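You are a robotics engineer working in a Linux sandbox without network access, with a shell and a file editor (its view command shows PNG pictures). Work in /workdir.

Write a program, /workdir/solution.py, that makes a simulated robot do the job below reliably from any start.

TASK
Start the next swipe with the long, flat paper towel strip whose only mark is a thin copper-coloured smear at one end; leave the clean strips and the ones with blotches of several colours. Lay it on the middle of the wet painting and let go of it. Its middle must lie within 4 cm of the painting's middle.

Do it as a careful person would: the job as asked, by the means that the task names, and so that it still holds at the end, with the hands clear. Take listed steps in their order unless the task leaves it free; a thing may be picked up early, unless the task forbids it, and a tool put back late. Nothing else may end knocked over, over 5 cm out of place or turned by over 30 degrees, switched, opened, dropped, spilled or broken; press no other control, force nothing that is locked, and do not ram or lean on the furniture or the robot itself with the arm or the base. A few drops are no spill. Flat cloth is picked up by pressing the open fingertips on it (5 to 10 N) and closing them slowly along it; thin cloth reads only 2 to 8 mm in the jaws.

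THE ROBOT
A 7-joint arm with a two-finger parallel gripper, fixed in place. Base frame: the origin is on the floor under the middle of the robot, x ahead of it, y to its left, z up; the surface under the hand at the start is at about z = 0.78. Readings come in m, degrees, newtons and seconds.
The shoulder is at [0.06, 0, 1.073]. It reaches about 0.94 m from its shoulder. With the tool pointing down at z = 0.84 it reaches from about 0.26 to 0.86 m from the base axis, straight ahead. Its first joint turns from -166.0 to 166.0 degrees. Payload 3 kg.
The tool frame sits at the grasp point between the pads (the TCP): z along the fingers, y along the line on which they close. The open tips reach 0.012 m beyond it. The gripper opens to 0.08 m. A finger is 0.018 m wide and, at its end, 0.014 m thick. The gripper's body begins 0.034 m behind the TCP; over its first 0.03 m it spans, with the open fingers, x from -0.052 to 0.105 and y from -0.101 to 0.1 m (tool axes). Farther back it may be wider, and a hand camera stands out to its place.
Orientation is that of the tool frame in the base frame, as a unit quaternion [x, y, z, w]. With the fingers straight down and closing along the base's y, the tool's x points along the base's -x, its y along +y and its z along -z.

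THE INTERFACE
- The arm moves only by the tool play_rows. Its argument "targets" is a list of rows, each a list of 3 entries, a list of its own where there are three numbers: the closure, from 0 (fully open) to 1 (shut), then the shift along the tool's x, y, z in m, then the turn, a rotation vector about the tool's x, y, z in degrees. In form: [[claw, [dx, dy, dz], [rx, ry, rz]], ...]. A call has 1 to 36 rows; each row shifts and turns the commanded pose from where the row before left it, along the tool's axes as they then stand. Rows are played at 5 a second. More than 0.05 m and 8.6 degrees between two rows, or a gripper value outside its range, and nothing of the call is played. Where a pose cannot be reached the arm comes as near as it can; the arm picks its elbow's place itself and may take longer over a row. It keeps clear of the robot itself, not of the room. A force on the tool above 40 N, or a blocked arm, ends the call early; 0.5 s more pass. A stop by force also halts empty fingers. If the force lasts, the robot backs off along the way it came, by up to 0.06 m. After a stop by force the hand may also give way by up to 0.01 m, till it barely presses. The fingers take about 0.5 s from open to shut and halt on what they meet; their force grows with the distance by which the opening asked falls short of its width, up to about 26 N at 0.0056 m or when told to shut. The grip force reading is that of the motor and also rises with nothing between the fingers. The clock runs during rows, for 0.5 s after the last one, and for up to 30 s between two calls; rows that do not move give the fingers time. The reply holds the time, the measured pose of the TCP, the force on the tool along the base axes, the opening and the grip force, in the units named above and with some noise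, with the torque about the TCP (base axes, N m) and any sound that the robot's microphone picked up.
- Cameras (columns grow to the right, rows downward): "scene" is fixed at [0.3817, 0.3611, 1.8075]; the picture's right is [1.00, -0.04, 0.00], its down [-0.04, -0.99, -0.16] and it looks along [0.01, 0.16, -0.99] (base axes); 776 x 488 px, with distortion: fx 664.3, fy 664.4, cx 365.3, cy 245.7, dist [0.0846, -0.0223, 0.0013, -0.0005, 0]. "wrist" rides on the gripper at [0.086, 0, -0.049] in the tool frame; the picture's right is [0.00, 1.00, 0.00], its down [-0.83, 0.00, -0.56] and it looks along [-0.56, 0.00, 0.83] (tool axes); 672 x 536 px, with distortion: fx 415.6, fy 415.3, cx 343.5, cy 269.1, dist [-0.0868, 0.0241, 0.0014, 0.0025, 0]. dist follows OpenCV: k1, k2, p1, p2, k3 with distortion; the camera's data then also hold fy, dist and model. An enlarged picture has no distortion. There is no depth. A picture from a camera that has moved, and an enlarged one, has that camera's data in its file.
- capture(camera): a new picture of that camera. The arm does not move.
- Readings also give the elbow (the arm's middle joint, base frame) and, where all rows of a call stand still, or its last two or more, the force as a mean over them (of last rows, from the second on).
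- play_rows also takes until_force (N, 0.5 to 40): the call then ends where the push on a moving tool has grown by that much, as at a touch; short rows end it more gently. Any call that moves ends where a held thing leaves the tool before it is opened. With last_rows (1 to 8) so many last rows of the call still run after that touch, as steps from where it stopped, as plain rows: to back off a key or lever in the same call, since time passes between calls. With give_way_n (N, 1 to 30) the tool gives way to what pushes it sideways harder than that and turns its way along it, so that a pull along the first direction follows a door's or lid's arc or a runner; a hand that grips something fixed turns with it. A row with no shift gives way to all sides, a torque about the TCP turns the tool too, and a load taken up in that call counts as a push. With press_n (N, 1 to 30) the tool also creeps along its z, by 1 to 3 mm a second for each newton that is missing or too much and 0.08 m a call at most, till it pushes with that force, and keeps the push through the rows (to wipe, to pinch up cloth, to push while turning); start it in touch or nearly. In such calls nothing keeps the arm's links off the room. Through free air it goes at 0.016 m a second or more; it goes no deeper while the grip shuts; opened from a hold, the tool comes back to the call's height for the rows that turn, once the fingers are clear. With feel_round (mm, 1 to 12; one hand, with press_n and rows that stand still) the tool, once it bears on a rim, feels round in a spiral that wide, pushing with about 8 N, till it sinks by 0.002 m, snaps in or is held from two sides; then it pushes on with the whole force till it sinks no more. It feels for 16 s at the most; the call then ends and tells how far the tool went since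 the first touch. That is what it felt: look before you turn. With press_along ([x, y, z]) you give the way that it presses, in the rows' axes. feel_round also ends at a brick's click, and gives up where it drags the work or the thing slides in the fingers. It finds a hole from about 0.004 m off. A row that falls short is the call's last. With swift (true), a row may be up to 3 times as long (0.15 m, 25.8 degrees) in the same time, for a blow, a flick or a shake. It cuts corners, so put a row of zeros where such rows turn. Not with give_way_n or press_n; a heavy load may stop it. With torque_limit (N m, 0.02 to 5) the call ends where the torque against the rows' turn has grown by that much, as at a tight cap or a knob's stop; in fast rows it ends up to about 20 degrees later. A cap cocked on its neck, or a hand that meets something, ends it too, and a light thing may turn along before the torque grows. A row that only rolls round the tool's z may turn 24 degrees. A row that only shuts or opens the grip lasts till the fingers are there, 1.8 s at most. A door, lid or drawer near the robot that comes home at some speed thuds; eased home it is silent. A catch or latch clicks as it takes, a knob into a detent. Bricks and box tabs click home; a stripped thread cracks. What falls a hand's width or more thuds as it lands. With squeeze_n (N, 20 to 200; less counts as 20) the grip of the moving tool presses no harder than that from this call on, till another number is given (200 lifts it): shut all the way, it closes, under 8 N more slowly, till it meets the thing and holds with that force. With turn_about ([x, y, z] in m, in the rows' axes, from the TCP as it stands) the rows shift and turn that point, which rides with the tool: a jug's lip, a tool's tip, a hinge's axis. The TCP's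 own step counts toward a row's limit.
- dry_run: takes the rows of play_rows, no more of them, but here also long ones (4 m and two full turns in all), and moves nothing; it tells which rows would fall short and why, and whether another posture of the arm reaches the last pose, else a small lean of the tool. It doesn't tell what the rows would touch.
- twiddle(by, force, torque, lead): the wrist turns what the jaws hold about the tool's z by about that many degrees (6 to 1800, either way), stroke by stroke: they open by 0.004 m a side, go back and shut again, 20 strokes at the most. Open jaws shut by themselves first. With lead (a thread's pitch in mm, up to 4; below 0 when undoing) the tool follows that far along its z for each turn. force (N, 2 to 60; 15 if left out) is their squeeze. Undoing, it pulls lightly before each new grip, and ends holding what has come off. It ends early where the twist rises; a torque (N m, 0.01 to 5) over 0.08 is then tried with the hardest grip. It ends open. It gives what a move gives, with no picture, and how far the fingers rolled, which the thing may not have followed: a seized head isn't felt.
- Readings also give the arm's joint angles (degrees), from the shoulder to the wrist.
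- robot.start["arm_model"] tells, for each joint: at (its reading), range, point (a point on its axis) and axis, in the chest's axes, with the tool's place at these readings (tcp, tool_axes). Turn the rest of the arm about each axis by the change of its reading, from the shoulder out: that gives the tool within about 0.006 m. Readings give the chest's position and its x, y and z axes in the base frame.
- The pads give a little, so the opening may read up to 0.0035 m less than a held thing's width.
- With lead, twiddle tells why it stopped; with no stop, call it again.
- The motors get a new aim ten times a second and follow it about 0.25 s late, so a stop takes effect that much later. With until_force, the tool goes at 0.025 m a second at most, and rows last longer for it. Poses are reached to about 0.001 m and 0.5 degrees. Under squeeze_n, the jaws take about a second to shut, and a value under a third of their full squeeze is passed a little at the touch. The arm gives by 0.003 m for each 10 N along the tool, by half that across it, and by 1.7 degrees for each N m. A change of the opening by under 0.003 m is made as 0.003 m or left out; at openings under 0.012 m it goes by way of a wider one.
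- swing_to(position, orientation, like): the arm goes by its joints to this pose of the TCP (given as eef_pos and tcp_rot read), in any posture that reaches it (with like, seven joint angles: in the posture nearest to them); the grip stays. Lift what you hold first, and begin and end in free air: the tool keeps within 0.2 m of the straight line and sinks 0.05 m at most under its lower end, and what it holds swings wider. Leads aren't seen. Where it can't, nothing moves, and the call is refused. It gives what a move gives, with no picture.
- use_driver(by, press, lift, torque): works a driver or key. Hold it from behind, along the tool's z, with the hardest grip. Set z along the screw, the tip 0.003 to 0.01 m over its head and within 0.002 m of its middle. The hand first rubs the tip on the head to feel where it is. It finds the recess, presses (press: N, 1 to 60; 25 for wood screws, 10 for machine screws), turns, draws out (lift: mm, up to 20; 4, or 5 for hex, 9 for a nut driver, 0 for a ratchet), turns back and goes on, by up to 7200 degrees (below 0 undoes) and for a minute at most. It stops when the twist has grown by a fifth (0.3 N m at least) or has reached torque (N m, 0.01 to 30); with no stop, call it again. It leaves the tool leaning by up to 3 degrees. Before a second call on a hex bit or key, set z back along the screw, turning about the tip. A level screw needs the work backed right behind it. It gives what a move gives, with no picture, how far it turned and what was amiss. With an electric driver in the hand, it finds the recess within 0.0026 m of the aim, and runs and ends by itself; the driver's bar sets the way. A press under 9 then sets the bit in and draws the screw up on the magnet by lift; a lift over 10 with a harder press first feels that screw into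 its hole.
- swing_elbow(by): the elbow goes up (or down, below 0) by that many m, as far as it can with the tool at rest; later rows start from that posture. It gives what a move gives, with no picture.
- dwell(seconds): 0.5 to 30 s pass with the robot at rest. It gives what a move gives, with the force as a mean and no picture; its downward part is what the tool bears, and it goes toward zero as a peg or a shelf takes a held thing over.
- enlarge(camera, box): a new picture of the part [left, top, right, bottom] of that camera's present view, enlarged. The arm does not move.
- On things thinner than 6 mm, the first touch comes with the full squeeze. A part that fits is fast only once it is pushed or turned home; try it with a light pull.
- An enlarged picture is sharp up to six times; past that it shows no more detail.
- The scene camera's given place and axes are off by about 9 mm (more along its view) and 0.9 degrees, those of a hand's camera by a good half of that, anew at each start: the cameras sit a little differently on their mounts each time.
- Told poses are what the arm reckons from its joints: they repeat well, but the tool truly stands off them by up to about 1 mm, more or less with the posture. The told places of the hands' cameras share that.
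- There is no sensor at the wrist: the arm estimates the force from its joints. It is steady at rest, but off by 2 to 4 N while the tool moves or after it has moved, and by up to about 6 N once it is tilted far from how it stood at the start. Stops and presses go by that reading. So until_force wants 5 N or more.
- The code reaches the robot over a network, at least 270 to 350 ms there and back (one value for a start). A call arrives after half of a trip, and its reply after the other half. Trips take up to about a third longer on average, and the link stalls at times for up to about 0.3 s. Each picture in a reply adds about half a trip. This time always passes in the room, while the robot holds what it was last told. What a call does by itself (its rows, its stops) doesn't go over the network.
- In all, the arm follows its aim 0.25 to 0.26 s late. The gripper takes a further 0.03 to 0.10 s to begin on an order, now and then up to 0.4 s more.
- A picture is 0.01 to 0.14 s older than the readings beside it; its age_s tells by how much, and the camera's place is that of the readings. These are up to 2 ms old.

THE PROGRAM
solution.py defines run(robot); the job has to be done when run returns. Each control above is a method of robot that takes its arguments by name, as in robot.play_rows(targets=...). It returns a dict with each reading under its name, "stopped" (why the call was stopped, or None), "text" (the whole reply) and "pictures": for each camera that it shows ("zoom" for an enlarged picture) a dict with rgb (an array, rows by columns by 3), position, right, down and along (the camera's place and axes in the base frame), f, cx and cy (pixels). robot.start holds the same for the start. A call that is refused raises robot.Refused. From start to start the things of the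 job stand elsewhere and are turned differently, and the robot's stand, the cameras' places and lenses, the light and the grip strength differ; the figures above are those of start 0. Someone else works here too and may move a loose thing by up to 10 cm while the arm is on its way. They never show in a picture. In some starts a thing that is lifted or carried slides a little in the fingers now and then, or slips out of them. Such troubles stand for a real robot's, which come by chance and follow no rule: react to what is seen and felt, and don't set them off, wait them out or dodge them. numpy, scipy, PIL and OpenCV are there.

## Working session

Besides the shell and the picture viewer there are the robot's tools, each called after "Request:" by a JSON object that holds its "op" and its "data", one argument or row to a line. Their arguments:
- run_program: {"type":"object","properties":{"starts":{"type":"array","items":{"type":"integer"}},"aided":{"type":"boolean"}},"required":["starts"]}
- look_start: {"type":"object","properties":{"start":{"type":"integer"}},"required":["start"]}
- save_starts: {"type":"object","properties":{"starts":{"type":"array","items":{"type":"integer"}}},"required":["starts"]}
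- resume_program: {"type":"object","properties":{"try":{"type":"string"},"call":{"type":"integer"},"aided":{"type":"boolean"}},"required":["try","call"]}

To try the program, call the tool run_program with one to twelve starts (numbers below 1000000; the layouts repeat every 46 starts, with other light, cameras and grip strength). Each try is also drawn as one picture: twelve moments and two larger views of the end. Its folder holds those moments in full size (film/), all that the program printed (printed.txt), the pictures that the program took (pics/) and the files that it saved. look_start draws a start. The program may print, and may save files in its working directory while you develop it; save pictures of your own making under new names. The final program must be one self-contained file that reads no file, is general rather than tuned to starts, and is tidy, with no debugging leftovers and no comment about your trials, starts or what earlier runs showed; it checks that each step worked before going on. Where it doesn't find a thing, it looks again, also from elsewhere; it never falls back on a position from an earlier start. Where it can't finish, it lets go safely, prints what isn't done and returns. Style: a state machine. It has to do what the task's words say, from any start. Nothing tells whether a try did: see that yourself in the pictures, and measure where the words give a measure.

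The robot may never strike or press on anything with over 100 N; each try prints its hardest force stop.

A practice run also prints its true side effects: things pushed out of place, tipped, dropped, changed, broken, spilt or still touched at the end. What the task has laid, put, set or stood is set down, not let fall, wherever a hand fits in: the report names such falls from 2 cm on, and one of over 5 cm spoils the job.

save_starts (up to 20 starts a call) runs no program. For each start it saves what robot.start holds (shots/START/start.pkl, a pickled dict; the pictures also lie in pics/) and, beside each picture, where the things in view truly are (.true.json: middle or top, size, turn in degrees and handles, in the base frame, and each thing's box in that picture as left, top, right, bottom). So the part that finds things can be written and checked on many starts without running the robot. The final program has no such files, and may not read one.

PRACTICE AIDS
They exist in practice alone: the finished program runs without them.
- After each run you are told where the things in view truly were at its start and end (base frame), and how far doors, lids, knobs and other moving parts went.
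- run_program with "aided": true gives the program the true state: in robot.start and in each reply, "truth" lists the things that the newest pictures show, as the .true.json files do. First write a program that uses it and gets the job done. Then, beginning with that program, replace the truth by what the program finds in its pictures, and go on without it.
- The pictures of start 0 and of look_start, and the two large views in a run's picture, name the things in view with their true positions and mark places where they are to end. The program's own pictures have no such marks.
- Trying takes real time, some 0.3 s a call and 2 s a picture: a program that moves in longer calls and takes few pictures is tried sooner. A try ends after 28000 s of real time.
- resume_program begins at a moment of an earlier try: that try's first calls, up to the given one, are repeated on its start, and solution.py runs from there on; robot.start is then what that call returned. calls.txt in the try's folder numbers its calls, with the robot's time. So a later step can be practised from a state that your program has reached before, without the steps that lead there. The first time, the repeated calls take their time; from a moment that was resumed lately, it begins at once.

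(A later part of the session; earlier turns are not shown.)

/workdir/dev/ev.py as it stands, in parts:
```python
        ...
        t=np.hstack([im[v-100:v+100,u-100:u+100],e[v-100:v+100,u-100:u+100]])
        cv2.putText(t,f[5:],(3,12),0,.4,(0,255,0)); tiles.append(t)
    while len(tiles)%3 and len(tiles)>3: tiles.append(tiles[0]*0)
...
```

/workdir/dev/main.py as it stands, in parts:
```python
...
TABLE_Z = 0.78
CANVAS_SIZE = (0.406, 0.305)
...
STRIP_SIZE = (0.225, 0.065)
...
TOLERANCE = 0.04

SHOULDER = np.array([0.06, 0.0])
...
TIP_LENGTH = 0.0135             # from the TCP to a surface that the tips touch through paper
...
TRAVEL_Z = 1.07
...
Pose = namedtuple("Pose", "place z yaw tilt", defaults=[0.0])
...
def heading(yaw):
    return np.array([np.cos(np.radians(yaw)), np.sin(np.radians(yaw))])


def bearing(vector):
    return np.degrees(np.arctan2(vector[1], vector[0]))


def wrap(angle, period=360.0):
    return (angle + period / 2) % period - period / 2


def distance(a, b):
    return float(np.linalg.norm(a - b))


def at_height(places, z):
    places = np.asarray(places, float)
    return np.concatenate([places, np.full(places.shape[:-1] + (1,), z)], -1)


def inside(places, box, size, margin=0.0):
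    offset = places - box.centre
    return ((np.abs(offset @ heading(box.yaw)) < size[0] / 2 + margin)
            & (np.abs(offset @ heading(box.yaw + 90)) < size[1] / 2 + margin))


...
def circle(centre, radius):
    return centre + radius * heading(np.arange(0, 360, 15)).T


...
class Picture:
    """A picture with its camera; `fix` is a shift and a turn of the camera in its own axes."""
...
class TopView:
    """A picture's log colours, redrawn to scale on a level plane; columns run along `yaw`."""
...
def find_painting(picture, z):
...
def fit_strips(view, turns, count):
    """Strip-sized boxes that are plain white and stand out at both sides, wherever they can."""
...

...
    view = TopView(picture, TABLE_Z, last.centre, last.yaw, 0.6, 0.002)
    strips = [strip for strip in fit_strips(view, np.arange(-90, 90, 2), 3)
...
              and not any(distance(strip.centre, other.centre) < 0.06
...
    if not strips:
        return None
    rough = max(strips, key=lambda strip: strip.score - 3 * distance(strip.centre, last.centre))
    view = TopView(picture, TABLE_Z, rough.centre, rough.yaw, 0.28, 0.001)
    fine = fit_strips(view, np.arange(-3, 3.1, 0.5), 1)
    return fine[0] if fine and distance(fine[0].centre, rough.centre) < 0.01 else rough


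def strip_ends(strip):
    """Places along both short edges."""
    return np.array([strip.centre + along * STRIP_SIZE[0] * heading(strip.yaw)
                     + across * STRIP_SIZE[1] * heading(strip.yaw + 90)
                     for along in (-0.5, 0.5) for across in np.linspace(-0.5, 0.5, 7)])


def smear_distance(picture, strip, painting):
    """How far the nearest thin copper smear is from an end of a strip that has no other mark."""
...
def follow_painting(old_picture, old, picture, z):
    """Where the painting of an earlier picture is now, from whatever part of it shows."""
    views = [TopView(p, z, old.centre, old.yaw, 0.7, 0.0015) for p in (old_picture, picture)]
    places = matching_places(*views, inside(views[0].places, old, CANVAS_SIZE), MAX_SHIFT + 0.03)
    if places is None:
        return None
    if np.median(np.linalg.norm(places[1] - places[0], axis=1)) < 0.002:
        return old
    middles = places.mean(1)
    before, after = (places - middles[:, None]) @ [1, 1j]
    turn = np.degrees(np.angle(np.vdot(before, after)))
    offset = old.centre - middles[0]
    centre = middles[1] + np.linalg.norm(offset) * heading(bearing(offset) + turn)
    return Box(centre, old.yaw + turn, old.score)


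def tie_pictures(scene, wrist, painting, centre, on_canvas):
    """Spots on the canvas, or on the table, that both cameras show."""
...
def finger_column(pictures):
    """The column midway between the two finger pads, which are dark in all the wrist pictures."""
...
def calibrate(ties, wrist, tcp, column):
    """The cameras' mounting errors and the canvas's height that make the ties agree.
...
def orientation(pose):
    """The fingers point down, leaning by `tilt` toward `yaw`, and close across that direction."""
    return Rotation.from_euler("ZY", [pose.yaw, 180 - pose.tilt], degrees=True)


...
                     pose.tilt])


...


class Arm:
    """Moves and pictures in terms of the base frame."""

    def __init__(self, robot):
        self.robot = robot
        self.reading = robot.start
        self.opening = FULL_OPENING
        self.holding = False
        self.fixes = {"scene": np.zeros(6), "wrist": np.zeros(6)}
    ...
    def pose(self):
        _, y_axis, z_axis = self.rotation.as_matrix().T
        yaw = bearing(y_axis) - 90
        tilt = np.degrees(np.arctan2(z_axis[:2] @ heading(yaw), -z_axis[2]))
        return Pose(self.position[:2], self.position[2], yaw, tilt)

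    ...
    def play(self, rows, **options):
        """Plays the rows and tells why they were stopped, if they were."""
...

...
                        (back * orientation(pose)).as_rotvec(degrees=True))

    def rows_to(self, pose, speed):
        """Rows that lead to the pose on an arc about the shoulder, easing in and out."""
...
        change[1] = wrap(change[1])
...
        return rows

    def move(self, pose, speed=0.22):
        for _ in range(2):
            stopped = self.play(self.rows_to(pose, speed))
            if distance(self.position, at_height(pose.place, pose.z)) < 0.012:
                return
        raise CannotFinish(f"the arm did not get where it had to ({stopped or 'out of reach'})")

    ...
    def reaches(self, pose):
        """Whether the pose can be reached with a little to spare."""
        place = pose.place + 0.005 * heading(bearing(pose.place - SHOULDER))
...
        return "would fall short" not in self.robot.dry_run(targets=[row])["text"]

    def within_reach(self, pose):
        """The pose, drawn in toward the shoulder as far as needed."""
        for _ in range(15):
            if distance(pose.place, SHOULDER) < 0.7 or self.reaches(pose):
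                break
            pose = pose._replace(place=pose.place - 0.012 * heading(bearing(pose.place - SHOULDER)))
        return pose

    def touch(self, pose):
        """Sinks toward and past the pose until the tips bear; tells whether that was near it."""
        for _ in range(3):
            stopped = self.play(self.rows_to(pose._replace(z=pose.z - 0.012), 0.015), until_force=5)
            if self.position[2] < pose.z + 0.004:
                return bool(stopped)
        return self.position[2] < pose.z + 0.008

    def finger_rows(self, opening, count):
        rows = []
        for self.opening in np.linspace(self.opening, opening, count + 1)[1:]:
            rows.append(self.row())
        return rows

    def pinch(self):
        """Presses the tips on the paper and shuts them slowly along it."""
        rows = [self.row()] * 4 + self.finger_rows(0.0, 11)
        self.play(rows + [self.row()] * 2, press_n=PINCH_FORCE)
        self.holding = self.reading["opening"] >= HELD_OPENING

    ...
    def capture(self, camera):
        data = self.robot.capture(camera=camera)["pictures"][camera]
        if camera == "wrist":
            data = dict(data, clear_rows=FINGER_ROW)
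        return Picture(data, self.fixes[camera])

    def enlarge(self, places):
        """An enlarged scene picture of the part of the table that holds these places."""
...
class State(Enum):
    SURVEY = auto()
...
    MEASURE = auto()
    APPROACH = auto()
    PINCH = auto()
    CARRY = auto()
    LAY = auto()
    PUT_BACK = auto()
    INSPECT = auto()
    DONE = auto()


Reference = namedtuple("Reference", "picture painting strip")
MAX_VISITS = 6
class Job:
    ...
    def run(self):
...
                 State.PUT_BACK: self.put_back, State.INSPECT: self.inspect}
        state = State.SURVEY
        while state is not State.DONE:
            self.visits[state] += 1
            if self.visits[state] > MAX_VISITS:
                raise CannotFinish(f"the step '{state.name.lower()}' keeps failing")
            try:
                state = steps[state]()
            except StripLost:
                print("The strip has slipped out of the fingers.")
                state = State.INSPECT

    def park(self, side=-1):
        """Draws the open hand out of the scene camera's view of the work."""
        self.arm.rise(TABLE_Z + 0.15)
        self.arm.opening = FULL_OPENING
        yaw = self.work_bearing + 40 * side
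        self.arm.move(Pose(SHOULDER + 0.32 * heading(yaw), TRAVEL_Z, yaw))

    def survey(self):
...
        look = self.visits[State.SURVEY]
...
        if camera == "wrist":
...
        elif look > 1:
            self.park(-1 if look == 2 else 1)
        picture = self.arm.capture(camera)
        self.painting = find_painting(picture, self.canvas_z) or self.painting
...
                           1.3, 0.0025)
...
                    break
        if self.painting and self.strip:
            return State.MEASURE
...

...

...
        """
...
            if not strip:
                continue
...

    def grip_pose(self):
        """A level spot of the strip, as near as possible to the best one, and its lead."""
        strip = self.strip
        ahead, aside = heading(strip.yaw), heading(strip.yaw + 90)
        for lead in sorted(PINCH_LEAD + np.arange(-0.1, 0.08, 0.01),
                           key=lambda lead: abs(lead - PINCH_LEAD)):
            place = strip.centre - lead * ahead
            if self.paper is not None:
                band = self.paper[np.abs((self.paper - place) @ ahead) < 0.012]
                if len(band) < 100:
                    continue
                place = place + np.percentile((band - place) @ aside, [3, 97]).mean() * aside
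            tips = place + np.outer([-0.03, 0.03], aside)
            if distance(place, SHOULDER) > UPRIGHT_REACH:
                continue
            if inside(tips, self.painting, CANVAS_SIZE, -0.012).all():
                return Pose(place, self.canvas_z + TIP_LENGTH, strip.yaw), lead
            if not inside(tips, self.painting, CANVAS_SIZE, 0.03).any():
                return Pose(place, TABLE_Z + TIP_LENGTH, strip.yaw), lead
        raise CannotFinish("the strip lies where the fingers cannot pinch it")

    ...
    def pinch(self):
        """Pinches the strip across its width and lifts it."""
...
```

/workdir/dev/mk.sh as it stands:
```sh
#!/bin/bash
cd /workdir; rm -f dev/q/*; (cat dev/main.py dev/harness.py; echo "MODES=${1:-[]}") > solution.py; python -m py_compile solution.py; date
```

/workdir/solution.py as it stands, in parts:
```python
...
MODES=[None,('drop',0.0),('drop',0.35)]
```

```bash
cd /workdir; python - <<'E'
s=open('dev/main.py').read()
def between(a,b,new):
    global s
    i=s.index(a); j=s.index(b,i); s=s[:i]+new+s[j:]
def rep(a,b):
    global s
    assert s.count(a)==1,(a,s.count(a)); s=s.replace(a,b)
rep('''TOLERANCE = 0.04
''','''SMEAR_GAP = 0.025               # a smear this near to an end belongs to the strip
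MAX_SHIFT = 0.1                 # by which someone may move a thing
TOLERANCE = 0.04
''')
rep('''def strip_ends(strip):''','''def follow_strip(picture, last, others):
    """A strip in a new picture, even if someone has shifted it; `others` are not taken for it."""
    view = TopView(picture, TABLE_Z, last.centre, last.yaw, 0.6, 0.002)
    strips = [strip for strip in fit_strips(view, np.arange(-90, 90, 2), 3)
              if distance(strip.centre, last.centre) < MAX_SHIFT + 0.03
              and not any(distance(strip.centre, other.centre) < 0.06
                          and abs(wrap(strip.yaw - other.yaw, 180)) < 15 for other in others)]
    if not strips:
        return None
    rough = max(strips, key=lambda strip: strip.score - 3 * distance(strip.centre, last.centre))
    view = TopView(picture, TABLE_Z, rough.centre, rough.yaw, 0.28, 0.001)
    fine = fit_strips(view, np.arange(-3, 3.1, 0.5), 1)
    return fine[0] if fine and distance(fine[0].centre, rough.centre) < 0.01 else rough


def strip_ends(strip):''')
rep('''    SURVEY = auto()
''','''    SURVEY = auto()
    EXAMINE = auto()
''')
between('''        steps = {State.SURVEY''','''        state = State.SURVEY''','''        steps = {State.SURVEY: self.survey, State.EXAMINE: self.examine,
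                 State.MEASURE: self.measure, State.APPROACH: self.approach,
                 State.PINCH: self.pinch, State.CARRY: self.carry, State.LAY: self.lay,
                 State.PUT_BACK: self.put_back, State.INSPECT: self.inspect}
''')
between('''    def survey(self):''','''    def grip_pose(self):''','''    def survey(self):
        """Finds the painting and the strips; every further visit looks from somewhere else."""
        look = self.visits[State.SURVEY]
        camera = "scene" if look <= 2 or look == MAX_VISITS else "wrist"
        if camera == "wrist":
            yaw = self.work_bearing + (0, 30, -30)[look - 3]
            self.arm.move(Pose(SHOULDER + 0.34 * heading(yaw), TRAVEL_Z + 0.1, yaw, 5))
        elif look > 1:
            self.park(-1 if look == 2 else 1)
        picture = self.arm.capture(camera)
        self.painting = find_painting(picture, self.canvas_z) or self.painting
        if not self.strip:
            view = TopView(picture, TABLE_Z, SHOULDER + 0.5 * heading(self.work_bearing), 0.0,
                           1.3, 0.0025)
            self.other_strips = fit_strips(view, np.arange(-90, 90, 2), 5)
            for index, strip in enumerate(self.other_strips):
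                if camera == "scene":
                    picture = self.arm.enlarge(circle(strip.centre, 0.19))
                if smear_distance(picture, strip, self.painting) < SMEAR_GAP:
                    self.strip = self.other_strips.pop(index)
                    break
        if self.painting and self.strip:
            return State.MEASURE
        return State.EXAMINE if self.painting and look > 1 else State.SURVEY

    def examine(self):
        """Looks at each strip from close by, for a smear that did not show from afar.

        If none touches a smear, the right one is a single strip that has been shifted off its
        smear, or else the one whose end the painting hides.
        """
        self.other_strips.sort(key=lambda strip: distance(strip.centre, self.painting.centre))
        suspects = []
        for index, rough in enumerate(self.other_strips):
            picture = self.look_at(rough, 0.22)
            others = [other for other in self.other_strips if other is not rough]
            strip = follow_strip(picture, rough, others)
            if not strip:
                continue
            gap = smear_distance(picture, strip, self.painting)
            if inside(strip_ends(strip), self.painting, CANVAS_SIZE, SMEAR_GAP).any():
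                gap = min(gap, MAX_SHIFT)
            if gap < SMEAR_GAP or (gap < SMEAR_GAP + MAX_SHIFT and strip.score > 0.6):
                suspects.append((gap, index, strip))
            if gap < SMEAR_GAP:
                break
        if not suspects:
            return State.SURVEY
        _, index, self.strip = min(suspects)
        del self.other_strips[index]
        return State.MEASURE

    def overview(self):
        home = self.reference.strip if self.reference else self.strip
        return self.arm.enlarge(np.r_[circle(home.centre, 0.2), circle(self.painting.centre, 0.3)])

    def look_at(self, strip, height):
        place = strip.centre - 0.05 * heading(strip.yaw)
        self.arm.move(self.arm.within_reach(Pose(place, TABLE_Z + height, strip.yaw)))
        return self.arm.capture("wrist")

    def see_strip(self, picture):
        return follow_strip(picture, self.strip, self.other_strips)

    def measure(self):
        """Calibrates the cameras against each other and measures the painting with them."""
        look = self.visits[State.MEASURE]
        self.park(-1 if look <= 2 else 1)
        scene = self.overview()
        self.painting = find_painting(scene, self.canvas_z) or self.painting
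        away = bearing(self.painting.centre - SHOULDER)
        yaw = away + np.sign(wrap(away - self.strip.yaw)) * (45 - 15 * look)
        place = self.painting.centre - 0.16 * heading(yaw)
        self.arm.move(self.arm.within_reach(Pose(place, TRAVEL_Z, yaw, 5)))
        far = self.arm.capture("wrist")
        near = self.look_at(self.strip, 0.19 + 0.03 * look)
        ties = [tie_pictures(scene, far, self.painting, self.painting.centre, True),
                tie_pictures(scene, near, self.painting, self.strip.centre, False),
                tie_pictures(scene, far, self.painting, place, False)]
        now = follow_painting(scene, self.painting, self.overview(), self.canvas_z)
        if not (ties[0] and any(ties[1:])) or (now and now is not self.painting):
            return State.MEASURE
        fixes = self.arm.fixes
        fixes["scene"], fixes["wrist"], height = calibrate(
            [tie for tie in ties if tie], near, self.arm.position, finger_column([far, near]))
        self.canvas_z = TABLE_Z + height
        scene, near = Picture(scene.data, fixes["scene"]), Picture(near.data, fixes["wrist"])
        painting, earlier = find_painting(scene, self.canvas_z), self.see_strip(scene)
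        strip = self.see_strip(near) or earlier
        if not (painting and strip):
            return State.MEASURE
        self.painting, self.strip = painting, strip
        self.reference = Reference(scene, painting, earlier or strip)
        return State.APPROACH

    def approach(self):
        """Checks from close by that the strip still lies where the hand is going."""
        strip = self.see_strip(self.look_at(self.strip, 0.08))
        if strip and distance(strip.centre, self.strip.centre) < 0.012:
            self.strip = strip
            return State.PINCH
        strip = self.see_strip(self.look_at(self.strip, 0.25))
        if not strip:
            return State.MEASURE
        self.strip = strip
        return State.APPROACH

''')
between('''    def rows_to(self, pose, speed):''','''    def move(self''','''    def row_between(self, position, rotation, pose):
        back = rotation.inv()
        return self.row(back.apply(at_height(pose.place, pose.z) - position),
                        (back * orientation(pose)).as_rotvec(degrees=True))

    def rows_to(self, pose, speed):
        """Rows that lead to the pose on an arc about the shoulder, easing in and out."""
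        start = to_polar(self.pose)
        change = to_polar(pose) - start
        change[1] = wrap(change[1])
        radius = start[0] + max(change[0], 0)
        length = np.linalg.norm(change[:3] * [1, np.radians(radius), 1])
        turn = np.hypot(change[1] + change[3], change[4])
        count = int(max(length / (0.2 * speed), turn / 8)) + 1
        rows, position, rotation = [], self.position, self.rotation
        for share in np.r_[np.arange(count) + 0.5, count] / count:
            step = from_polar(*(start + share * change))
            rows.append(self.row_between(position, rotation, step))
            position, rotation = at_height(step.place, step.z), orientation(step)
        return rows

''')
between('''        back = self.rotation.inv()
        row = self.row(back''','''        return "would fall''','''        row = self.row_between(self.position, self.rotation, pose._replace(place=place))
''')
rep('''class Arm:''','''def to_polar(pose):
    """A pose as its radius and angle about the shoulder, its height, its twist and its tilt."""
    angle = bearing(pose.place - SHOULDER)
    return np.array([distance(pose.place, SHOULDER), angle, pose.z, wrap(pose.yaw - angle),
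                     pose.tilt])


def from_polar(radius, angle, z, twist, tilt):
    return Pose(SHOULDER + radius * heading(angle), z, angle + twist, tilt)


class Arm:''')
rep("CANVAS_SIZE), 0.13)","CANVAS_SIZE), MAX_SHIFT + 0.03)")
open('dev/main.py','w').write(s)
E
sed -i "s/'survey measure/'survey examine measure/" dev/harness.py; dev/mk.sh "[None,('drop',0.0),('drop',0.35)]"
```

```text
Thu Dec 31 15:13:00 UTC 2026
```

Request:
{"op": "run_program", "data": {
  "starts": [9]
}}

```text
start 9: the program ran to its end; ended at 79 s after 32 calls; force stops 0; side effects: none; picture: runs/013_start9/film.png
truly, at the start (base frame, m): copper-stained paper strip middle [0.202, 0.507, 0.781], its own corners [[0.312, 0.548, 0.782], [0.272, 0.601, 0.782], [0.093, 0.465, 0.78], [0.133, 0.413, 0.787]], 100% lying open; wet painting middle [0.559, 0.622, 0.801], turned -131.0 degrees; paper towel strip middle [0.304, 0.304, 0.78], its own corners [[0.372, 0.21, 0.78], [0.41, 0.256, 0.78], [0.236, 0.399, 0.78], [0.198, 0.352, 0.78]], 100% lying open; paper towel strip middle [0.618, 0.246, 0.785], its own corners [[0.732, 0.268, 0.791], [0.707, 0.321, 0.783], [0.504, 0.224, 0.78], [0.53, 0.17, 0.78]], 100% lying open; paper towel strip middle [0.613, 0.262, 0.781], its own corners [[0.686, 0.33, 0.781], [0.634, 0.36, 0.782], [0.54, 0.195, 0.78], [0.592, 0.165, 0.78]], 100% lying open; paper towel strip middle [0.614, 0.272, 0.78], its own corners [[0.674, 0.339, 0.78], [0.618, 0.361, 0.782], [0.555, 0.204, 0.78], [0.61, 0.181, 0.78]], 100% lying open; paper towel strip middle [0.617, 0.271, 0.782], its own corners [[0.705, 0.347, 0.781], [0.656, 0.381, 0.781], [0.528, 0.196, 0.78], [0.578, 0.162, 0.78]], 100% lying open; paper towel strip middle [0.62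, 0.264, 0.783], its own corners [[0.727, 0.308, 0.78], [0.691, 0.356, 0.783], [0.512, 0.219, 0.78], [0.549, 0.171, 0.782]], 100% lying open; paper towel strip middle [0.629, 0.273, 0.782], its own corners [[0.731, 0.329, 0.78], [0.689, 0.373, 0.781], [0.527, 0.217, 0.781], [0.569, 0.173, 0.782]], 100% lying open; old paint brush middle [0.661, 0.221, 0.789], turned 42.0 degrees; paper towel strip middle [0.638, 0.283, 0.781], its own corners [[0.719, 0.366, 0.78], [0.667, 0.396, 0.782], [0.556, 0.2, 0.781], [0.608, 0.17, 0.781]], 100% lying open; ball stylus middle [0.656, 0.186, 0.786], turned 46.0 degrees; ball stylus middle [0.693, 0.202, 0.785], turned 50.0 degrees; ball stylus middle [0.704, 0.203, 0.783], turned 49.0 degrees; dial middle [0.58, -0.071, 0.828], turned to 0.0 degrees (shut 0.0, open 355.0); kitchen timer middle [0.58, -0.071, 0.797], turned 150.0 degrees
truly, at the end (base frame, m): copper-stained paper strip middle [0.555, 0.619, 0.825], its own corners [[0.65, 0.679, 0.822], [0.598, 0.719, 0.821], [0.458, 0.573, 0.821], [0.5, 0.523, 0.821]], 89% lying open; wet painting middle [0.559, 0.622, 0.801], turned -131.0 degrees; dial middle [0.58, -0.071, 0.828], turned to 0.0 degrees (shut 0.0, open 355.0); kitchen timer middle [0.58, -0.071, 0.797], turned 150.0 degrees; paper towel strip middle [0.304, 0.304, 0.78], its own corners [[0.372, 0.21, 0.78], [0.41, 0.256, 0.78], [0.236, 0.399, 0.78], [0.198, 0.352, 0.78]], 100% lying open; paper towel strip middle [0.618, 0.246, 0.785], its own corners [[0.732, 0.268, 0.791], [0.707, 0.321, 0.783], [0.504, 0.224, 0.78], [0.53, 0.17, 0.78]], 100% lying open; ball stylus middle [0.656, 0.186, 0.786], turned 46.0 degrees; old paint brush middle [0.661, 0.221, 0.789], turned 42.0 degrees; paper towel strip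 middle [0.613, 0.262, 0.781], its own corners [[0.686, 0.33, 0.781], [0.634, 0.36, 0.782], [0.54, 0.195, 0.78], [0.592, 0.165, 0.78]], 100% lying open; paper towel strip middle [0.62, 0.264, 0.783], its own corners [[0.727, 0.308, 0.78], [0.691, 0.356, 0.783], [0.512, 0.219, 0.78], [0.549, 0.171, 0.782]], 100% lying open; paper towel strip middle [0.617, 0.271, 0.782], its own corners [[0.705, 0.347, 0.781], [0.656, 0.381, 0.781], [0.528, 0.196, 0.78], [0.578, 0.162, 0.78]], 100% lying open; paper towel strip middle [0.614, 0.272, 0.78], its own corners [[0.674, 0.339, 0.78], [0.618, 0.361, 0.782], [0.555, 0.204, 0.78], [0.61, 0.181, 0.78]], 100% lying open; water spray bottle middle [0.742, -0.106, 0.892], turned 75.0 degrees; paper towel strip middle [0.629, 0.273, 0.782], its own corners [[0.731, 0.329, 0.78], [0.689, 0.373, 0.781], [0.527, 0.217, 0.781], [0.569, 0.173, 0.782]], 100% lying open
truly, parts that move: dial turns from 0 (shut) to 355 (open) degrees: 0 at the start, 0 to 0 on the way, 0 at the end; torch igniter slides from 0 (shut) to 6 (open) mm: -0 at the start, -0 to -0 on the way, -0 at the end; torch gas knob turns from 0 (shut) to 90 (open) degrees: 0 at the start, 0 to 0 on the way, 0 at the end
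The strip's middle lies 0.3 cm from the painting's middle.
Done: the strip lies on the middle of the painting and the hand is clear.
```

Request:
{"op": "run_program", "data": {
  "starts": [14,18]
}}

```text
start 14: the program ran to its end; ended at 111 s after 58 calls; force stops 0; side effects: harm booked: smeared cm2 (canvas, law paint: 0.0 to 48.1); spilled 4 ml, which were soaked up; picture: runs/014_start14/film.png
truly, at the start (base frame, m): copper-stained paper strip middle [0.238, 0.542, 0.781], its own corners [[0.347, 0.584, 0.782], [0.307, 0.636, 0.782], [0.128, 0.5, 0.78], [0.169, 0.449, 0.787]], 100% lying open; wet painting middle [0.56, 0.748, 0.801], turned -135.0 degrees; paper towel strip middle [0.339, 0.339, 0.78], its own corners [[0.407, 0.245, 0.78], [0.445, 0.291, 0.78], [0.271, 0.434, 0.78], [0.233, 0.387, 0.78]], 100% lying open; used paper strip middle [0.251, 0.685, 0.783], its own corners [[0.271, 0.607, 0.782], [0.318, 0.64, 0.782], [0.229, 0.763, 0.782], [0.185, 0.732, 0.782]], 100% lying open; used paper strip middle [0.219, 0.755, 0.785], its own corners [[0.193, 0.682, 0.782], [0.259, 0.685, 0.782], [0.231, 0.758, 0.784], [0.173, 0.789, 0.787]], 84% lying open; torch igniter middle [-0.053, 0.76, 0.908], slid to -0.0 (shut 0.0, open 0.006); torch gas knob middle [-0.071, 0.778, 0.936], turned to 0.0 degrees (shut 0.0, open 90.0); butane torch middle [-0.085, 0.792, 0.853], turned 135.0 degrees
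truly, at the end (base frame, m): copper-stained paper strip middle [0.224, 0.515, 0.791], its own corners [[0.315, 0.528, 0.786], [0.278, 0.582, 0.782], [0.129, 0.49, 0.784], [0.17, 0.438, 0.781]], 69% lying open; wet painting middle [0.609, 0.774, 0.801], turned -138.0 degrees; paper towel strip middle [0.339, 0.339, 0.78], its own corners [[0.407, 0.245, 0.78], [0.445, 0.291, 0.78], [0.271, 0.434, 0.78], [0.233, 0.387, 0.78]], 100% lying open; dial middle [0.615, -0.035, 0.828], turned to 0.0 degrees (shut 0.0, open 355.0); kitchen timer middle [0.615, -0.035, 0.797], turned 150.0 degrees; paper towel strip middle [0.654, 0.281, 0.785], its own corners [[0.767, 0.303, 0.792], [0.743, 0.357, 0.783], [0.539, 0.26, 0.78], [0.565, 0.206, 0.78]], 100% lying open
truly, parts that move: torch igniter slides from 0 (shut) to 6 (open) mm: -0 at the start, -0 to -0 on the way, -0 at the end; torch gas knob turns from 0 (shut) to 90 (open) degrees: 0 at the start, 0 to 0 on the way, 0 at the end; dial turns from 0 (shut) to 355 (open) degrees: 0 at the start, 0 to 0 on the way, 0 at the end
MODE ('drop', 0.0)
The strip has slipped out of the fingers.
The strip's middle lies 38.2 cm from the painting's middle.
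Not done: the strip is not known to lie on the painting's middle, as the painting's middle is out of reach.

start 18: the program ran to its end; ended at 90 s after 36 calls; force stops 0; side effects: none; picture: runs/014_start18/film.png
truly, at the start (base frame, m): copper-stained paper strip middle [0.238, 0.471, 0.781], its own corners [[0.347, 0.513, 0.782], [0.307, 0.565, 0.782], [0.128, 0.429, 0.78], [0.169, 0.378, 0.787]], 100% lying open; wet painting middle [0.585, 0.651, 0.801], turned 52.0 degrees; paper towel strip middle [0.339, 0.269, 0.78], its own corners [[0.407, 0.174, 0.78], [0.445, 0.221, 0.78], [0.271, 0.363, 0.78], [0.233, 0.317, 0.78]], 100% lying open; paper towel strip middle [0.654, 0.21, 0.785], its own corners [[0.767, 0.232, 0.791], [0.742, 0.286, 0.783], [0.539, 0.188, 0.78], [0.566, 0.134, 0.78]], 100% lying open; paper towel strip middle [0.648, 0.227, 0.781], its own corners [[0.721, 0.295, 0.781], [0.669, 0.324, 0.782], [0.575, 0.159, 0.78], [0.627, 0.13, 0.78]], 100% lying open; paper towel strip middle [0.655, 0.228, 0.783], its own corners [[0.763, 0.273, 0.78], [0.726, 0.32, 0.783], [0.548, 0.184, 0.78], [0.584, 0.136, 0.782]], 100% lying open; paper towel strip middle [0.652, 0.236, 0.782], its own corners [[0.74, 0.312, 0.781], [0.691, 0.346, 0.781], [0.563, 0.16, 0.78], [0.613, 0.126, 0.78]], 100% lying open; paper towel strip middle [0.65, 0.236, 0.78], its own corners [[0.709, 0.304, 0.78], [0.654, 0.326, 0.782], [0.59, 0.168, 0.78], [0.646, 0.146, 0.78]], 100% lying open; paper towel strip middle [0.665, 0.238, 0.782], its own corners [[0.766, 0.294, 0.78], [0.725, 0.337, 0.781], [0.563, 0.181, 0.781], [0.604, 0.138, 0.782]], 100% lying open; old paint brush middle [0.696, 0.185, 0.789], turned 42.0 degrees; paper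 towel strip middle [0.673, 0.248, 0.781], its own corners [[0.755, 0.331, 0.78], [0.702, 0.36, 0.782], [0.591, 0.165, 0.781], [0.644, 0.135, 0.781]], 100% lying open; ball stylus middle [0.691, 0.15, 0.786], turned 46.0 degrees; ball stylus middle [0.728, 0.167, 0.785], turned 50.0 degrees; ball stylus middle [0.739, 0.167, 0.783], turned 49.0 degrees; dial middle [0.615, -0.106, 0.828], turned to 0.0 degrees (shut 0.0, open 355.0); kitchen timer middle [0.615, -0.106, 0.797], turned 150.0 degrees
truly, at the end (base frame, m): copper-stained paper strip middle [0.591, 0.649, 0.829], its own corners [[0.696, 0.666, 0.822], [0.659, 0.721, 0.823], [0.509, 0.66, 0.835], [0.521, 0.605, 0.86]], 67% lying open; wet painting middle [0.585, 0.651, 0.801], turned 52.0 degrees; paper towel strip middle [0.339, 0.269, 0.78], its own corners [[0.407, 0.174, 0.78], [0.445, 0.221, 0.78], [0.271, 0.363, 0.78], [0.233, 0.317, 0.78]], 100% lying open; dial middle [0.615, -0.106, 0.828], turned to 0.0 degrees (shut 0.0, open 355.0); kitchen timer middle [0.615, -0.106, 0.797], turned 150.0 degrees; paper towel strip middle [0.654, 0.21, 0.785], its own corners [[0.767, 0.232, 0.791], [0.742, 0.286, 0.783], [0.539, 0.188, 0.78], [0.566, 0.134, 0.78]], 100% lying open; paper towel strip middle [0.648, 0.227, 0.781], its own corners [[0.721, 0.295, 0.781], [0.669, 0.324, 0.782], [0.575, 0.159, 0.78], [0.627, 0.13, 0.78]], 100% lying open; paper towel strip middle [0.655, 0.228, 0.783], its own corners [[0.763, 0.273, 0.78], [0.726, 0.32, 0.783], [0.548, 0.184, 0.78], [0.584, 0.136, 0.782]], 100% lying open; paper towel strip middle [0.65, 0.236, 0.78], its own corners [[0.709, 0.304, 0.78], [0.654, 0.326, 0.782], [0.59, 0.168, 0.78], [0.646, 0.146, 0.78]], 100% lying open; paper towel strip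 middle [0.652, 0.236, 0.782], its own corners [[0.74, 0.312, 0.781], [0.691, 0.346, 0.781], [0.563, 0.16, 0.78], [0.613, 0.126, 0.78]], 100% lying open; old paint brush middle [0.696, 0.185, 0.789], turned 42.0 degrees; ball stylus middle [0.691, 0.15, 0.786], turned 46.0 degrees; paper towel strip middle [0.665, 0.238, 0.782], its own corners [[0.766, 0.294, 0.78], [0.725, 0.337, 0.781], [0.563, 0.181, 0.781], [0.604, 0.138, 0.782]], 100% lying open
truly, parts that move: dial turns from 0 (shut) to 355 (open) degrees: 0 at the start, 0 to 0 on the way, 0 at the end; torch igniter slides from 0 (shut) to 6 (open) mm: -0 at the start, -0 to -0 on the way, -0 at the end; torch gas knob turns from 0 (shut) to 90 (open) degrees: 0 at the start, 0 to 0 on the way, 0 at the end
MODE ('drop', 0.35)
The strip has slipped out of the fingers.
The strip's middle lies 30.0 cm from the painting's middle.
The strip's middle lies 3.1 cm from the painting's middle.
Done: the strip lies on the middle of the painting and the hand is clear.
```

```bash
cd /workdir; sed 's/array//g; s/np.float64//g' runs/014_start14/log.txt | cut -c1-250; tr '\n' ';' < runs/014_start14/calls.txt; echo; sed 's/array//g; s/np.float64//g' runs/014_start18/log.txt | cut -c1-250 | tail -6
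```

```text
  smear [0.3449 0.348 ] 1.1 0.1708
  smear [0.2424 0.548 ] 0.81 0.0051
survey t 0.0 [0.1726 0.4321 0.9978] op 0.0799 P (([0.5653, 0.752 ]), 45.0, 0.79) S (([0.2424, 0.548 ]), 38.0, 0.81) cz 0.8200 he 0.0000 lead 0.017  
  match 106  match 51  match 13  match 120  column 344.5
measure t 20.4 [0.2026 0.5172 0.9999] op 0.0799 P (([0.5586, 0.7512]), 45.5, 0.8) S (([0.2407, 0.5454]), 37.5, 0.82) cz 0.8206 he 0.0000 lead 0.017  {'scene': ([ 0.0051, -0.0023,  0.0014,  0.0035, -0.004 , -0.0072]), 'wrist': ([-0.0013,  0.0006, -0.0
approach t 28.1 [0.2017 0.5144 0.8597] op 0.0799 P (([0.5586, 0.7512]), 45.5, 0.8) S (([0.2393, 0.5456]), 38.5, 0.69) cz 0.8206 he 0.0000 lead 0.017  
pinch t 46.7 [0.2252 0.5354 0.9197] op 0.002 P (([0.5586, 0.7512]), 45.5, 0.8) S (([0.2393, 0.5456]), 38.5, 0.69) cz 0.8206 he 0.0000 lead 0.017  
  match 120inspect t 55.3 [0.3606 0.1097 1.0708] op 0.0799 P (([0.5586, 0.7512]), 45.5, 0.8) S (([0.22  , 0.5738]), 6.0, 0.73) cz 0.8206 he 0.0000 lead 0.017  
pinch t 77.8 [0.2035 0.5758 0.9183] op 0.0024 P (([0.5586, 0.7512]), 45.5, 0.8) S (([0.22  , 0.5738]), 6.0, 0.73) cz 0.8206 he 0.0003 lead 0.017  
  match 73carry t 83.9 [0.5443 0.7312 0.9236] op 0.0024 P (([0.5968, 0.7702]), 43.2, 0.8) S (([0.22  , 0.5738]), 6.0, 0.73) cz 0.8206 he 0.0003 lead 0.017 Pose(place=([0.5448, 0.7303]), z=(0.8454964336627833), yaw=(56.4235438139468), tilt=25) 
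  match 69carry t 88.4 [0.5694 0.7316 0.922 ] op 0.0024 P (([0.6076, 0.7767]), 42.1, 0.8) S (([0.22  , 0.5738]), 6.0, 0.73) cz 0.8206 he 0.0003 lead 0.017 Pose(place=([0.5699, 0.7316]), z=(0.8606082803056894), yaw=(55.126511255884516), tilt=33) 
carry t 88.4 [0.5694 0.7316 0.922 ] op 0.0024 P (([0.6076, 0.7767]), 42.1, 0.8) S (([0.22  , 0.5738]), 6.0, 0.73) cz 0.8206 he 0.0003 lead 0.017 None 
lay t 105.4 [0.1923 0.5088 0.9049] op 0.0564 P (([0.6076, 0.7767]), 42.1, 0.8) S (([0.22  , 0.5738]), 6.0, 0.73) cz 0.8206 he 0.0003 lead 0.017  
put_back t 105.4 [0.1923 0.5088 0.9049] op 0.0564 P (([0.6076, 0.7767]), 42.1, 0.8) S (([0.22  , 0.5738]), 6.0, 0.73) cz 0.8206 he 0.0003 lead 0.017  
1 0.2 s capture;2 6.1 s enlarge;3 6.7 s enlarge;4 10.3 s play_rows;5 10.7 s enlarge;6 12.9 s dry_run;7 16.9 s play_rows;8 17.2 s capture;9 20.4 s play_rows;10 20.7 s capture;11 21.4 s enlarge;12 28.1 s play_rows;13 28.4 s capture;14 31.4 s play_rows;15 33.0 s play_rows;16 35.0 s play_rows;17 44.3 s play_rows;18 46.7 s play_rows;19 48.0 s play_rows;20 50.2 s play_rows;21 51.5 s play_rows;22 55.3 s play_rows;23 55.6 s enlarge;24 60.5 s play_rows;25 62.3 s play_rows;26 64.0 s play_rows;27 65.9 s play_rows;28 75.3 s play_rows;29 77.8 s play_rows;30 78.1 s dry_run;31 78.4 s dry_run;32 78.8 s dry_run;33 79.1 s dry_run;34 83.9 s play_rows;35 84.2 s enlarge;36 84.8 s dry_run;37 85.1 s dry_run;38 85.4 s dry_run;39 85.7 s dry_run;40 86.0 s dry_run;41 86.3 s dry_run;42 86.7 s dry_run;43 87.0 s dry_run;44 88.4 s play_rows;45 88.8 s enlarge;46 89.4 s dry_run;47 89.7 s dry_run;48 90.0 s dry_run;49 90.4 s dry_run;50 90.7 s dry_run;51 91.0 s dry_run;52 91.4 s dry_run;53 96.5 s play_rows;54 100.9 s play_rows;55 103.4 s play_rows;56 105.4 s play_rows;57 106.6 s play_rows;58 110.4 s play_rows;
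pinch t 42.2 [0.2267 0.4637 0.9187] op 0.0019 P (([0.5824, 0.6528]), 52.5, 0.82) S (([0.2403, 0.474 ]), 38.0, 0.65) cz 0.8202 he -0.0001 lead 0.017  
  match 117inspect t 52.2 [0.37   0.0739 1.0682] op 0.08 P (([0.5824, 0.6528]), 52.5, 0.82) S (([0.3181, 0.5113]), 18.0, 0.45) cz 0.8202 he -0.0001 lead 0.017  
pinch t 71.2 [0.2928 0.4991 0.9298] op 0.0021 P (([0.5824, 0.6528]), 52.5, 0.82) S (([0.3181, 0.5113]), 18.0, 0.45) cz 0.8202 he 0.0007 lead 0.027  
  match 22carry t 76.5 [0.5743 0.6439 0.9327] op 0.0021 P (([0.5824, 0.6528]), 52.5, 0.82) S (([0.3181, 0.5113]), 18.0, 0.45) cz 0.8202 he 0.0007 lead 0.027 Pose(place=([0.5655, 0.6317]), z=(0.8454231289246926), yaw=(51.32958261085533), tilt=20) 
lay t 85.3 [0.5411 0.6003 0.9453] op 0.0561 P (([0.5824, 0.6528]), 52.5, 0.82) S (([0.3181, 0.5113]), 18.0, 0.45) cz 0.8202 he 0.0007 lead 0.027  
  match 97inspect t 89.6 [0.3701 0.0738 1.0717] op 0.08 P (([0.5824, 0.6528]), 52.5, 0.82) S (([0.611 , 0.6634]), 15.0, 0.56) cz 0.8202 he 0.0007 lead 0.027  
```

View /workdir/runs/014_start14/film.png

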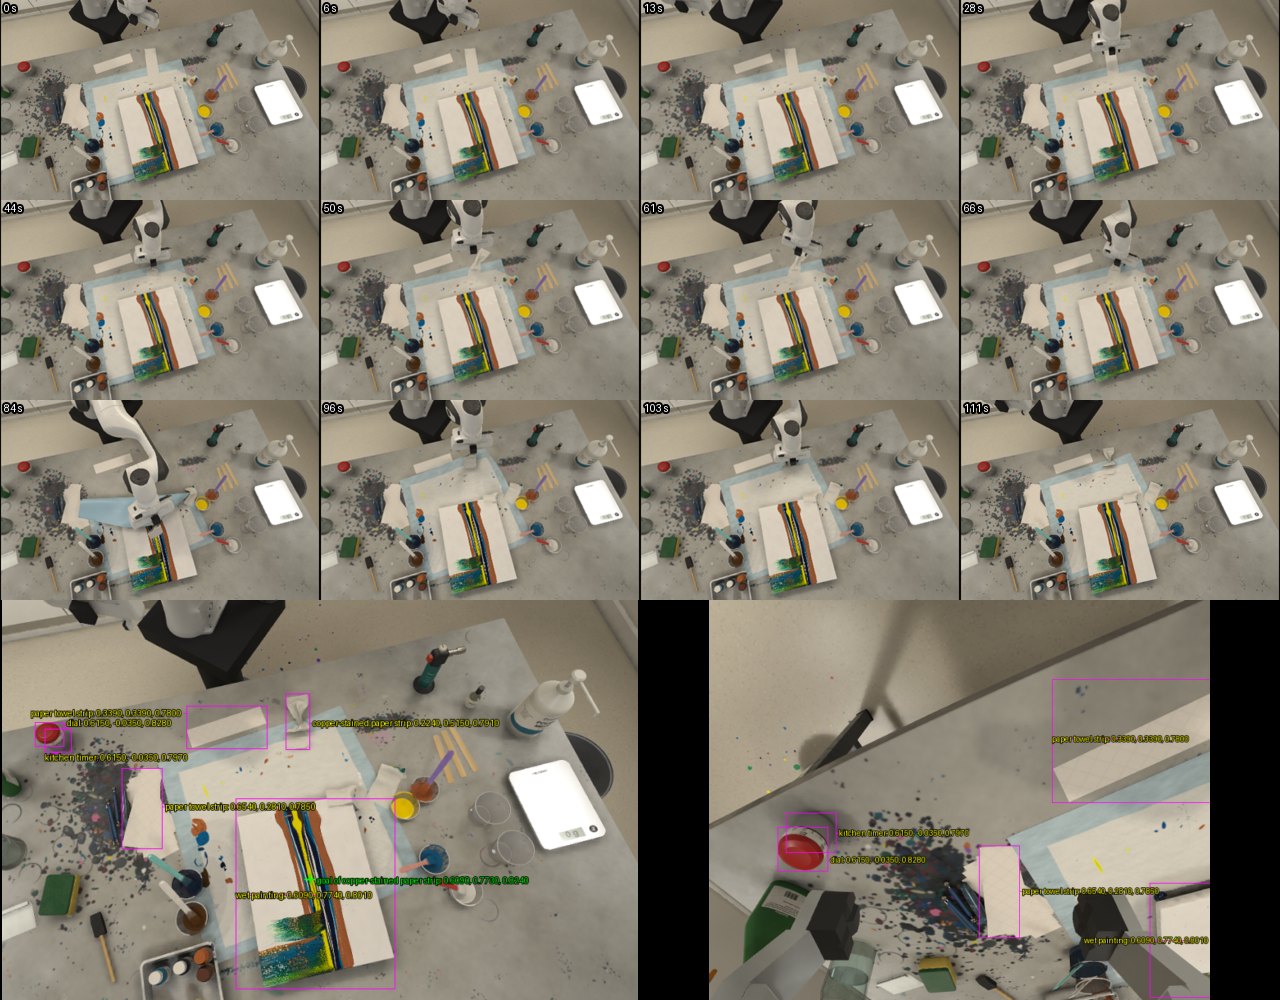

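```bash
cd /workdir; sed -i 's/cv2.putText(t,f\[5:\]/t=cv2.resize(t,None,fx=1.3,fy=1.3); cv2.putText(t,f[5:]/' dev/ev.py; python dev/ev.py runs/014_start14/ev1.pkl runs/014_start18/ev[12].pkl runs/012_start{3,14,23,5,29}/ev1.pkl runs/013_start9/ev1.pkl
```

```text
runs/014_start14/ev1.pkl (array([0.22  , 0.5738]), 6, 0.73, 2740, 'miss', 0.3822)
runs/014_start18/ev1.pkl (array([0.3181, 0.5113]), 18, 0.45, 1911, 'miss', 0.2998)
runs/014_start18/ev2.pkl (array([0.611 , 0.6634]), 15, 0.56, 2281, 'miss', 0.0305)
runs/012_start3/ev1.pkl (array([0.5188, 0.7317]), 51, 0.9, 3196, 'miss', 0.0047)
runs/012_start14/ev1.pkl (array([0.5536, 0.7386]), 45, 0.93, 3292, 'miss', 0.0125)
runs/012_start23/ev1.pkl (array([ 0.6952, -0.611 ]), -51, 0.92, 3282, 'miss', 0.0048)
runs/012_start5/ev1.pkl (array([0.5794, 0.5983]), 45, 0.9, 3098, 'miss', 0.0029)
runs/012_start29/ev1.pkl (array([0.9383, 0.0828]), 0, 0.87, 3015, 'miss', 0.0047)
runs/013_start9/ev1.pkl (array([0.5561, 0.6208]), 48, 0.92, 3230, 'miss', 0.0031)
```

View /workdir/dev/o.png

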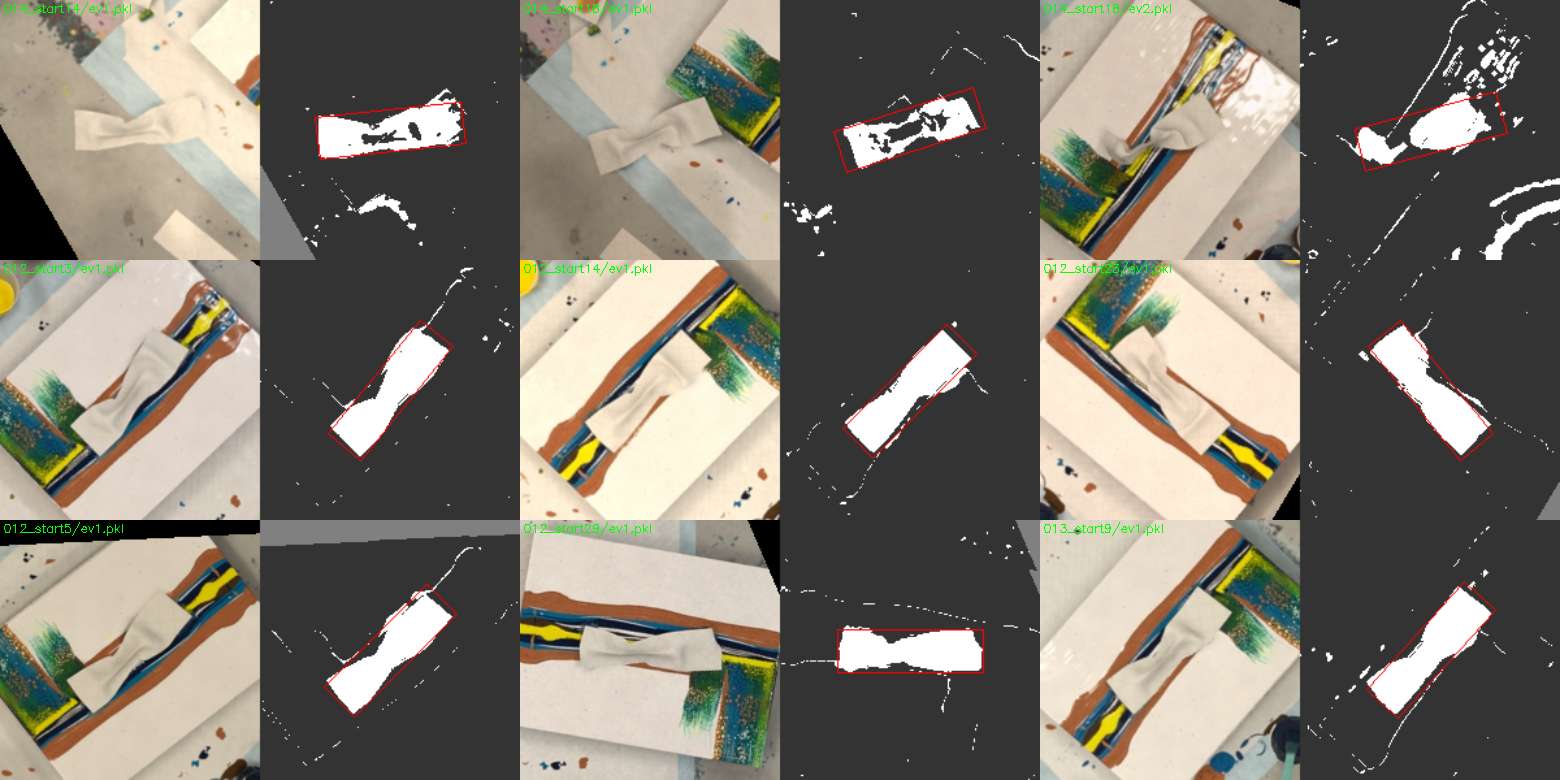

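```bash
cd /workdir; tr '\n' ';' < runs/014_start18/calls.txt | cut -c300-700; cat > dev/exp7.py <<'E'

import pickle as _pk, os as _os
def _pick(plist):
    for i,p in enumerate(plist):
        try: _os.close(_os.open(f'/workdir/dev/q/{i}',_os.O_CREAT|_os.O_EXCL)); return p
        except FileExistsError: pass
def run(robot):
    c,yaw,mode=_pick(MODES); arm=Arm(robot); print(mode)
    grip=Pose(np.array(c)-.017*heading(yaw),TABLE_Z+TIP_LENGTH,yaw); pics=[]
    arm.opening=.05 if mode=='press' else .06
    arm.move(grip._replace(z=.9)); arm.move(grip._replace(z=grip.z+.035),.12); pics.append(arm.capture('wrist').data)
    if mode=='press':
        arm.move(grip._replace(z=grip.z+.009),.06); arm.touch(grip); arm.pinch()
    else:
        arm.move(grip._replace(z=grip.z+mode),.05); print(arm.position,arm.reading['force'])
        arm.play(arm.finger_rows(0,8)+[arm.row()]*2)
    print(arm.reading['opening']); arm.holding=False
    for h in (.035,.07):
        arm.move(grip._replace(z=grip.z+h),.08); pics.append(arm.capture('wrist').data); print(arm.reading['opening'],arm.reading['force'])
    _pk.dump(pics,open('lift.pkl','wb'))
E
rm -f dev/q/*; (cat dev/main.py dev/exp7.py; echo "MODES=[((.22,.5738),6,'press'),((.22,.5738),6,.004)]") > solution.py
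```

```text
7 s play_rows;18 47.0 s play_rows;19 48.3 s play_rows;20 52.2 s play_rows;21 52.6 s enlarge;22 57.2 s play_rows;23 58.9 s play_rows;24 60.6 s play_rows;25 62.6 s play_rows;26 68.7 s play_rows;27 71.2 s play_rows;28 71.7 s dry_run;29 72.1 s dry_run;30 76.5 s play_rows;31 76.8 s enlarge;32 80.9 s play_rows;33 83.2 s play_rows;34 85.3 s play_rows;35 89.6 s play_rows;36 90.0 s enlarge;
```

Request:
{"op": "resume_program", "data": {
  "try": "014_start14",
  "call": 23
}}

```text
start 14: the program ran to its end; ended at 81 s after 10 calls; force stops 0; side effects: strip is still touched; picture: runs/015_start14/film.png
truly, at the start (base frame, m): copper-stained paper strip middle [0.238, 0.542, 0.781], its own corners [[0.347, 0.584, 0.782], [0.307, 0.636, 0.782], [0.128, 0.5, 0.78], [0.169, 0.449, 0.787]], 100% lying open; wet painting middle [0.56, 0.748, 0.801], turned -135.0 degrees; paper towel strip middle [0.339, 0.339, 0.78], its own corners [[0.407, 0.245, 0.78], [0.445, 0.291, 0.78], [0.271, 0.434, 0.78], [0.233, 0.387, 0.78]], 100% lying open; used paper strip middle [0.251, 0.685, 0.783], its own corners [[0.271, 0.607, 0.782], [0.318, 0.64, 0.782], [0.229, 0.763, 0.782], [0.185, 0.732, 0.782]], 100% lying open; used paper strip middle [0.219, 0.755, 0.785], its own corners [[0.193, 0.682, 0.782], [0.259, 0.685, 0.782], [0.231, 0.758, 0.784], [0.173, 0.789, 0.787]], 84% lying open; torch igniter middle [-0.053, 0.76, 0.908], slid to -0.0 (shut 0.0, open 0.006); torch gas knob middle [-0.071, 0.778, 0.936], turned to 0.0 degrees (shut 0.0, open 90.0); butane torch middle [-0.085, 0.792, 0.853], turned 135.0 degrees
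truly, at the end (base frame, m): copper-stained paper strip middle [0.205, 0.576, 0.845], its own corners [[0.268, 0.544, 0.797], [0.242, 0.603, 0.8], [0.137, 0.626, 0.85], [0.118, 0.566, 0.83]], 48% lying open; wet painting middle [0.556, 0.743, 0.801], turned -134.0 degrees; used paper strip middle [0.251, 0.67, 0.783], its own corners [[0.274, 0.593, 0.782], [0.32, 0.628, 0.782], [0.226, 0.748, 0.782], [0.182, 0.714, 0.782]], 100% lying open; used paper strip middle [0.217, 0.739, 0.785], its own corners [[0.194, 0.664, 0.782], [0.26, 0.671, 0.782], [0.228, 0.742, 0.784], [0.169, 0.77, 0.787]], 86% lying open; paper towel strip middle [0.339, 0.339, 0.78], its own corners [[0.407, 0.245, 0.78], [0.445, 0.291, 0.78], [0.271, 0.434, 0.78], [0.233, 0.387, 0.78]], 100% lying open; torch igniter middle [-0.053, 0.76, 0.908], slid to -0.0 (shut 0.0, open 0.006); drip pad middle [0.519, 0.655, 0.781], its own corners [[0.922, 0.656, 0.781], [0.5, 1.057, 0.781], [0.118, 0.649, 0.781], [0.533, 0.253, 0.781]], 100% lying open; butane torch middle [-0.085, 0.792, 0.853], turned 135.0 degrees; silicone spatula middle [0.208, 0.919, 0.834], turned 175.0 degrees; torch gas knob middle [-0.071, 0.778, 0.936], turned to 0.0 degrees (shut 0.0, open 90.0); paint cup middle [0.248, 0.916, 0.802], turned 135.0 degrees; wooden stirring stick middle [0.12, 0.926, 0.781], turned -139.0 degrees; paint cup middle [0.342, 0.914, 0.801], turned 125.0 degrees; wooden stirring stick middle [0.092, 0.943, 0.781], turned -134.0 degrees; wooden stirring stick middle [0.064, 0.96, 0.781], turned -129.0 degrees; lid middle [-0.071, 0.919, 0.858], turned 145.0 degrees
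truly, parts that move: torch igniter slides from 0 (shut) to 6 (open) mm: -0 at the start, -0 to -0 on the way, -0 at the end; torch gas knob turns from 0 (shut) to 90 (open) degrees: 0 at the start, 0 to 0 on the way, 0 at the end; dial turns from 0 (shut) to 355 (open) degrees: 0 at the start, 0 to 0 on the way, 0 at the end
press
0.0051
0.002 [-0.6, 1.0, -0.2]
0.002 [-0.7, 0.1, 0.4]
```

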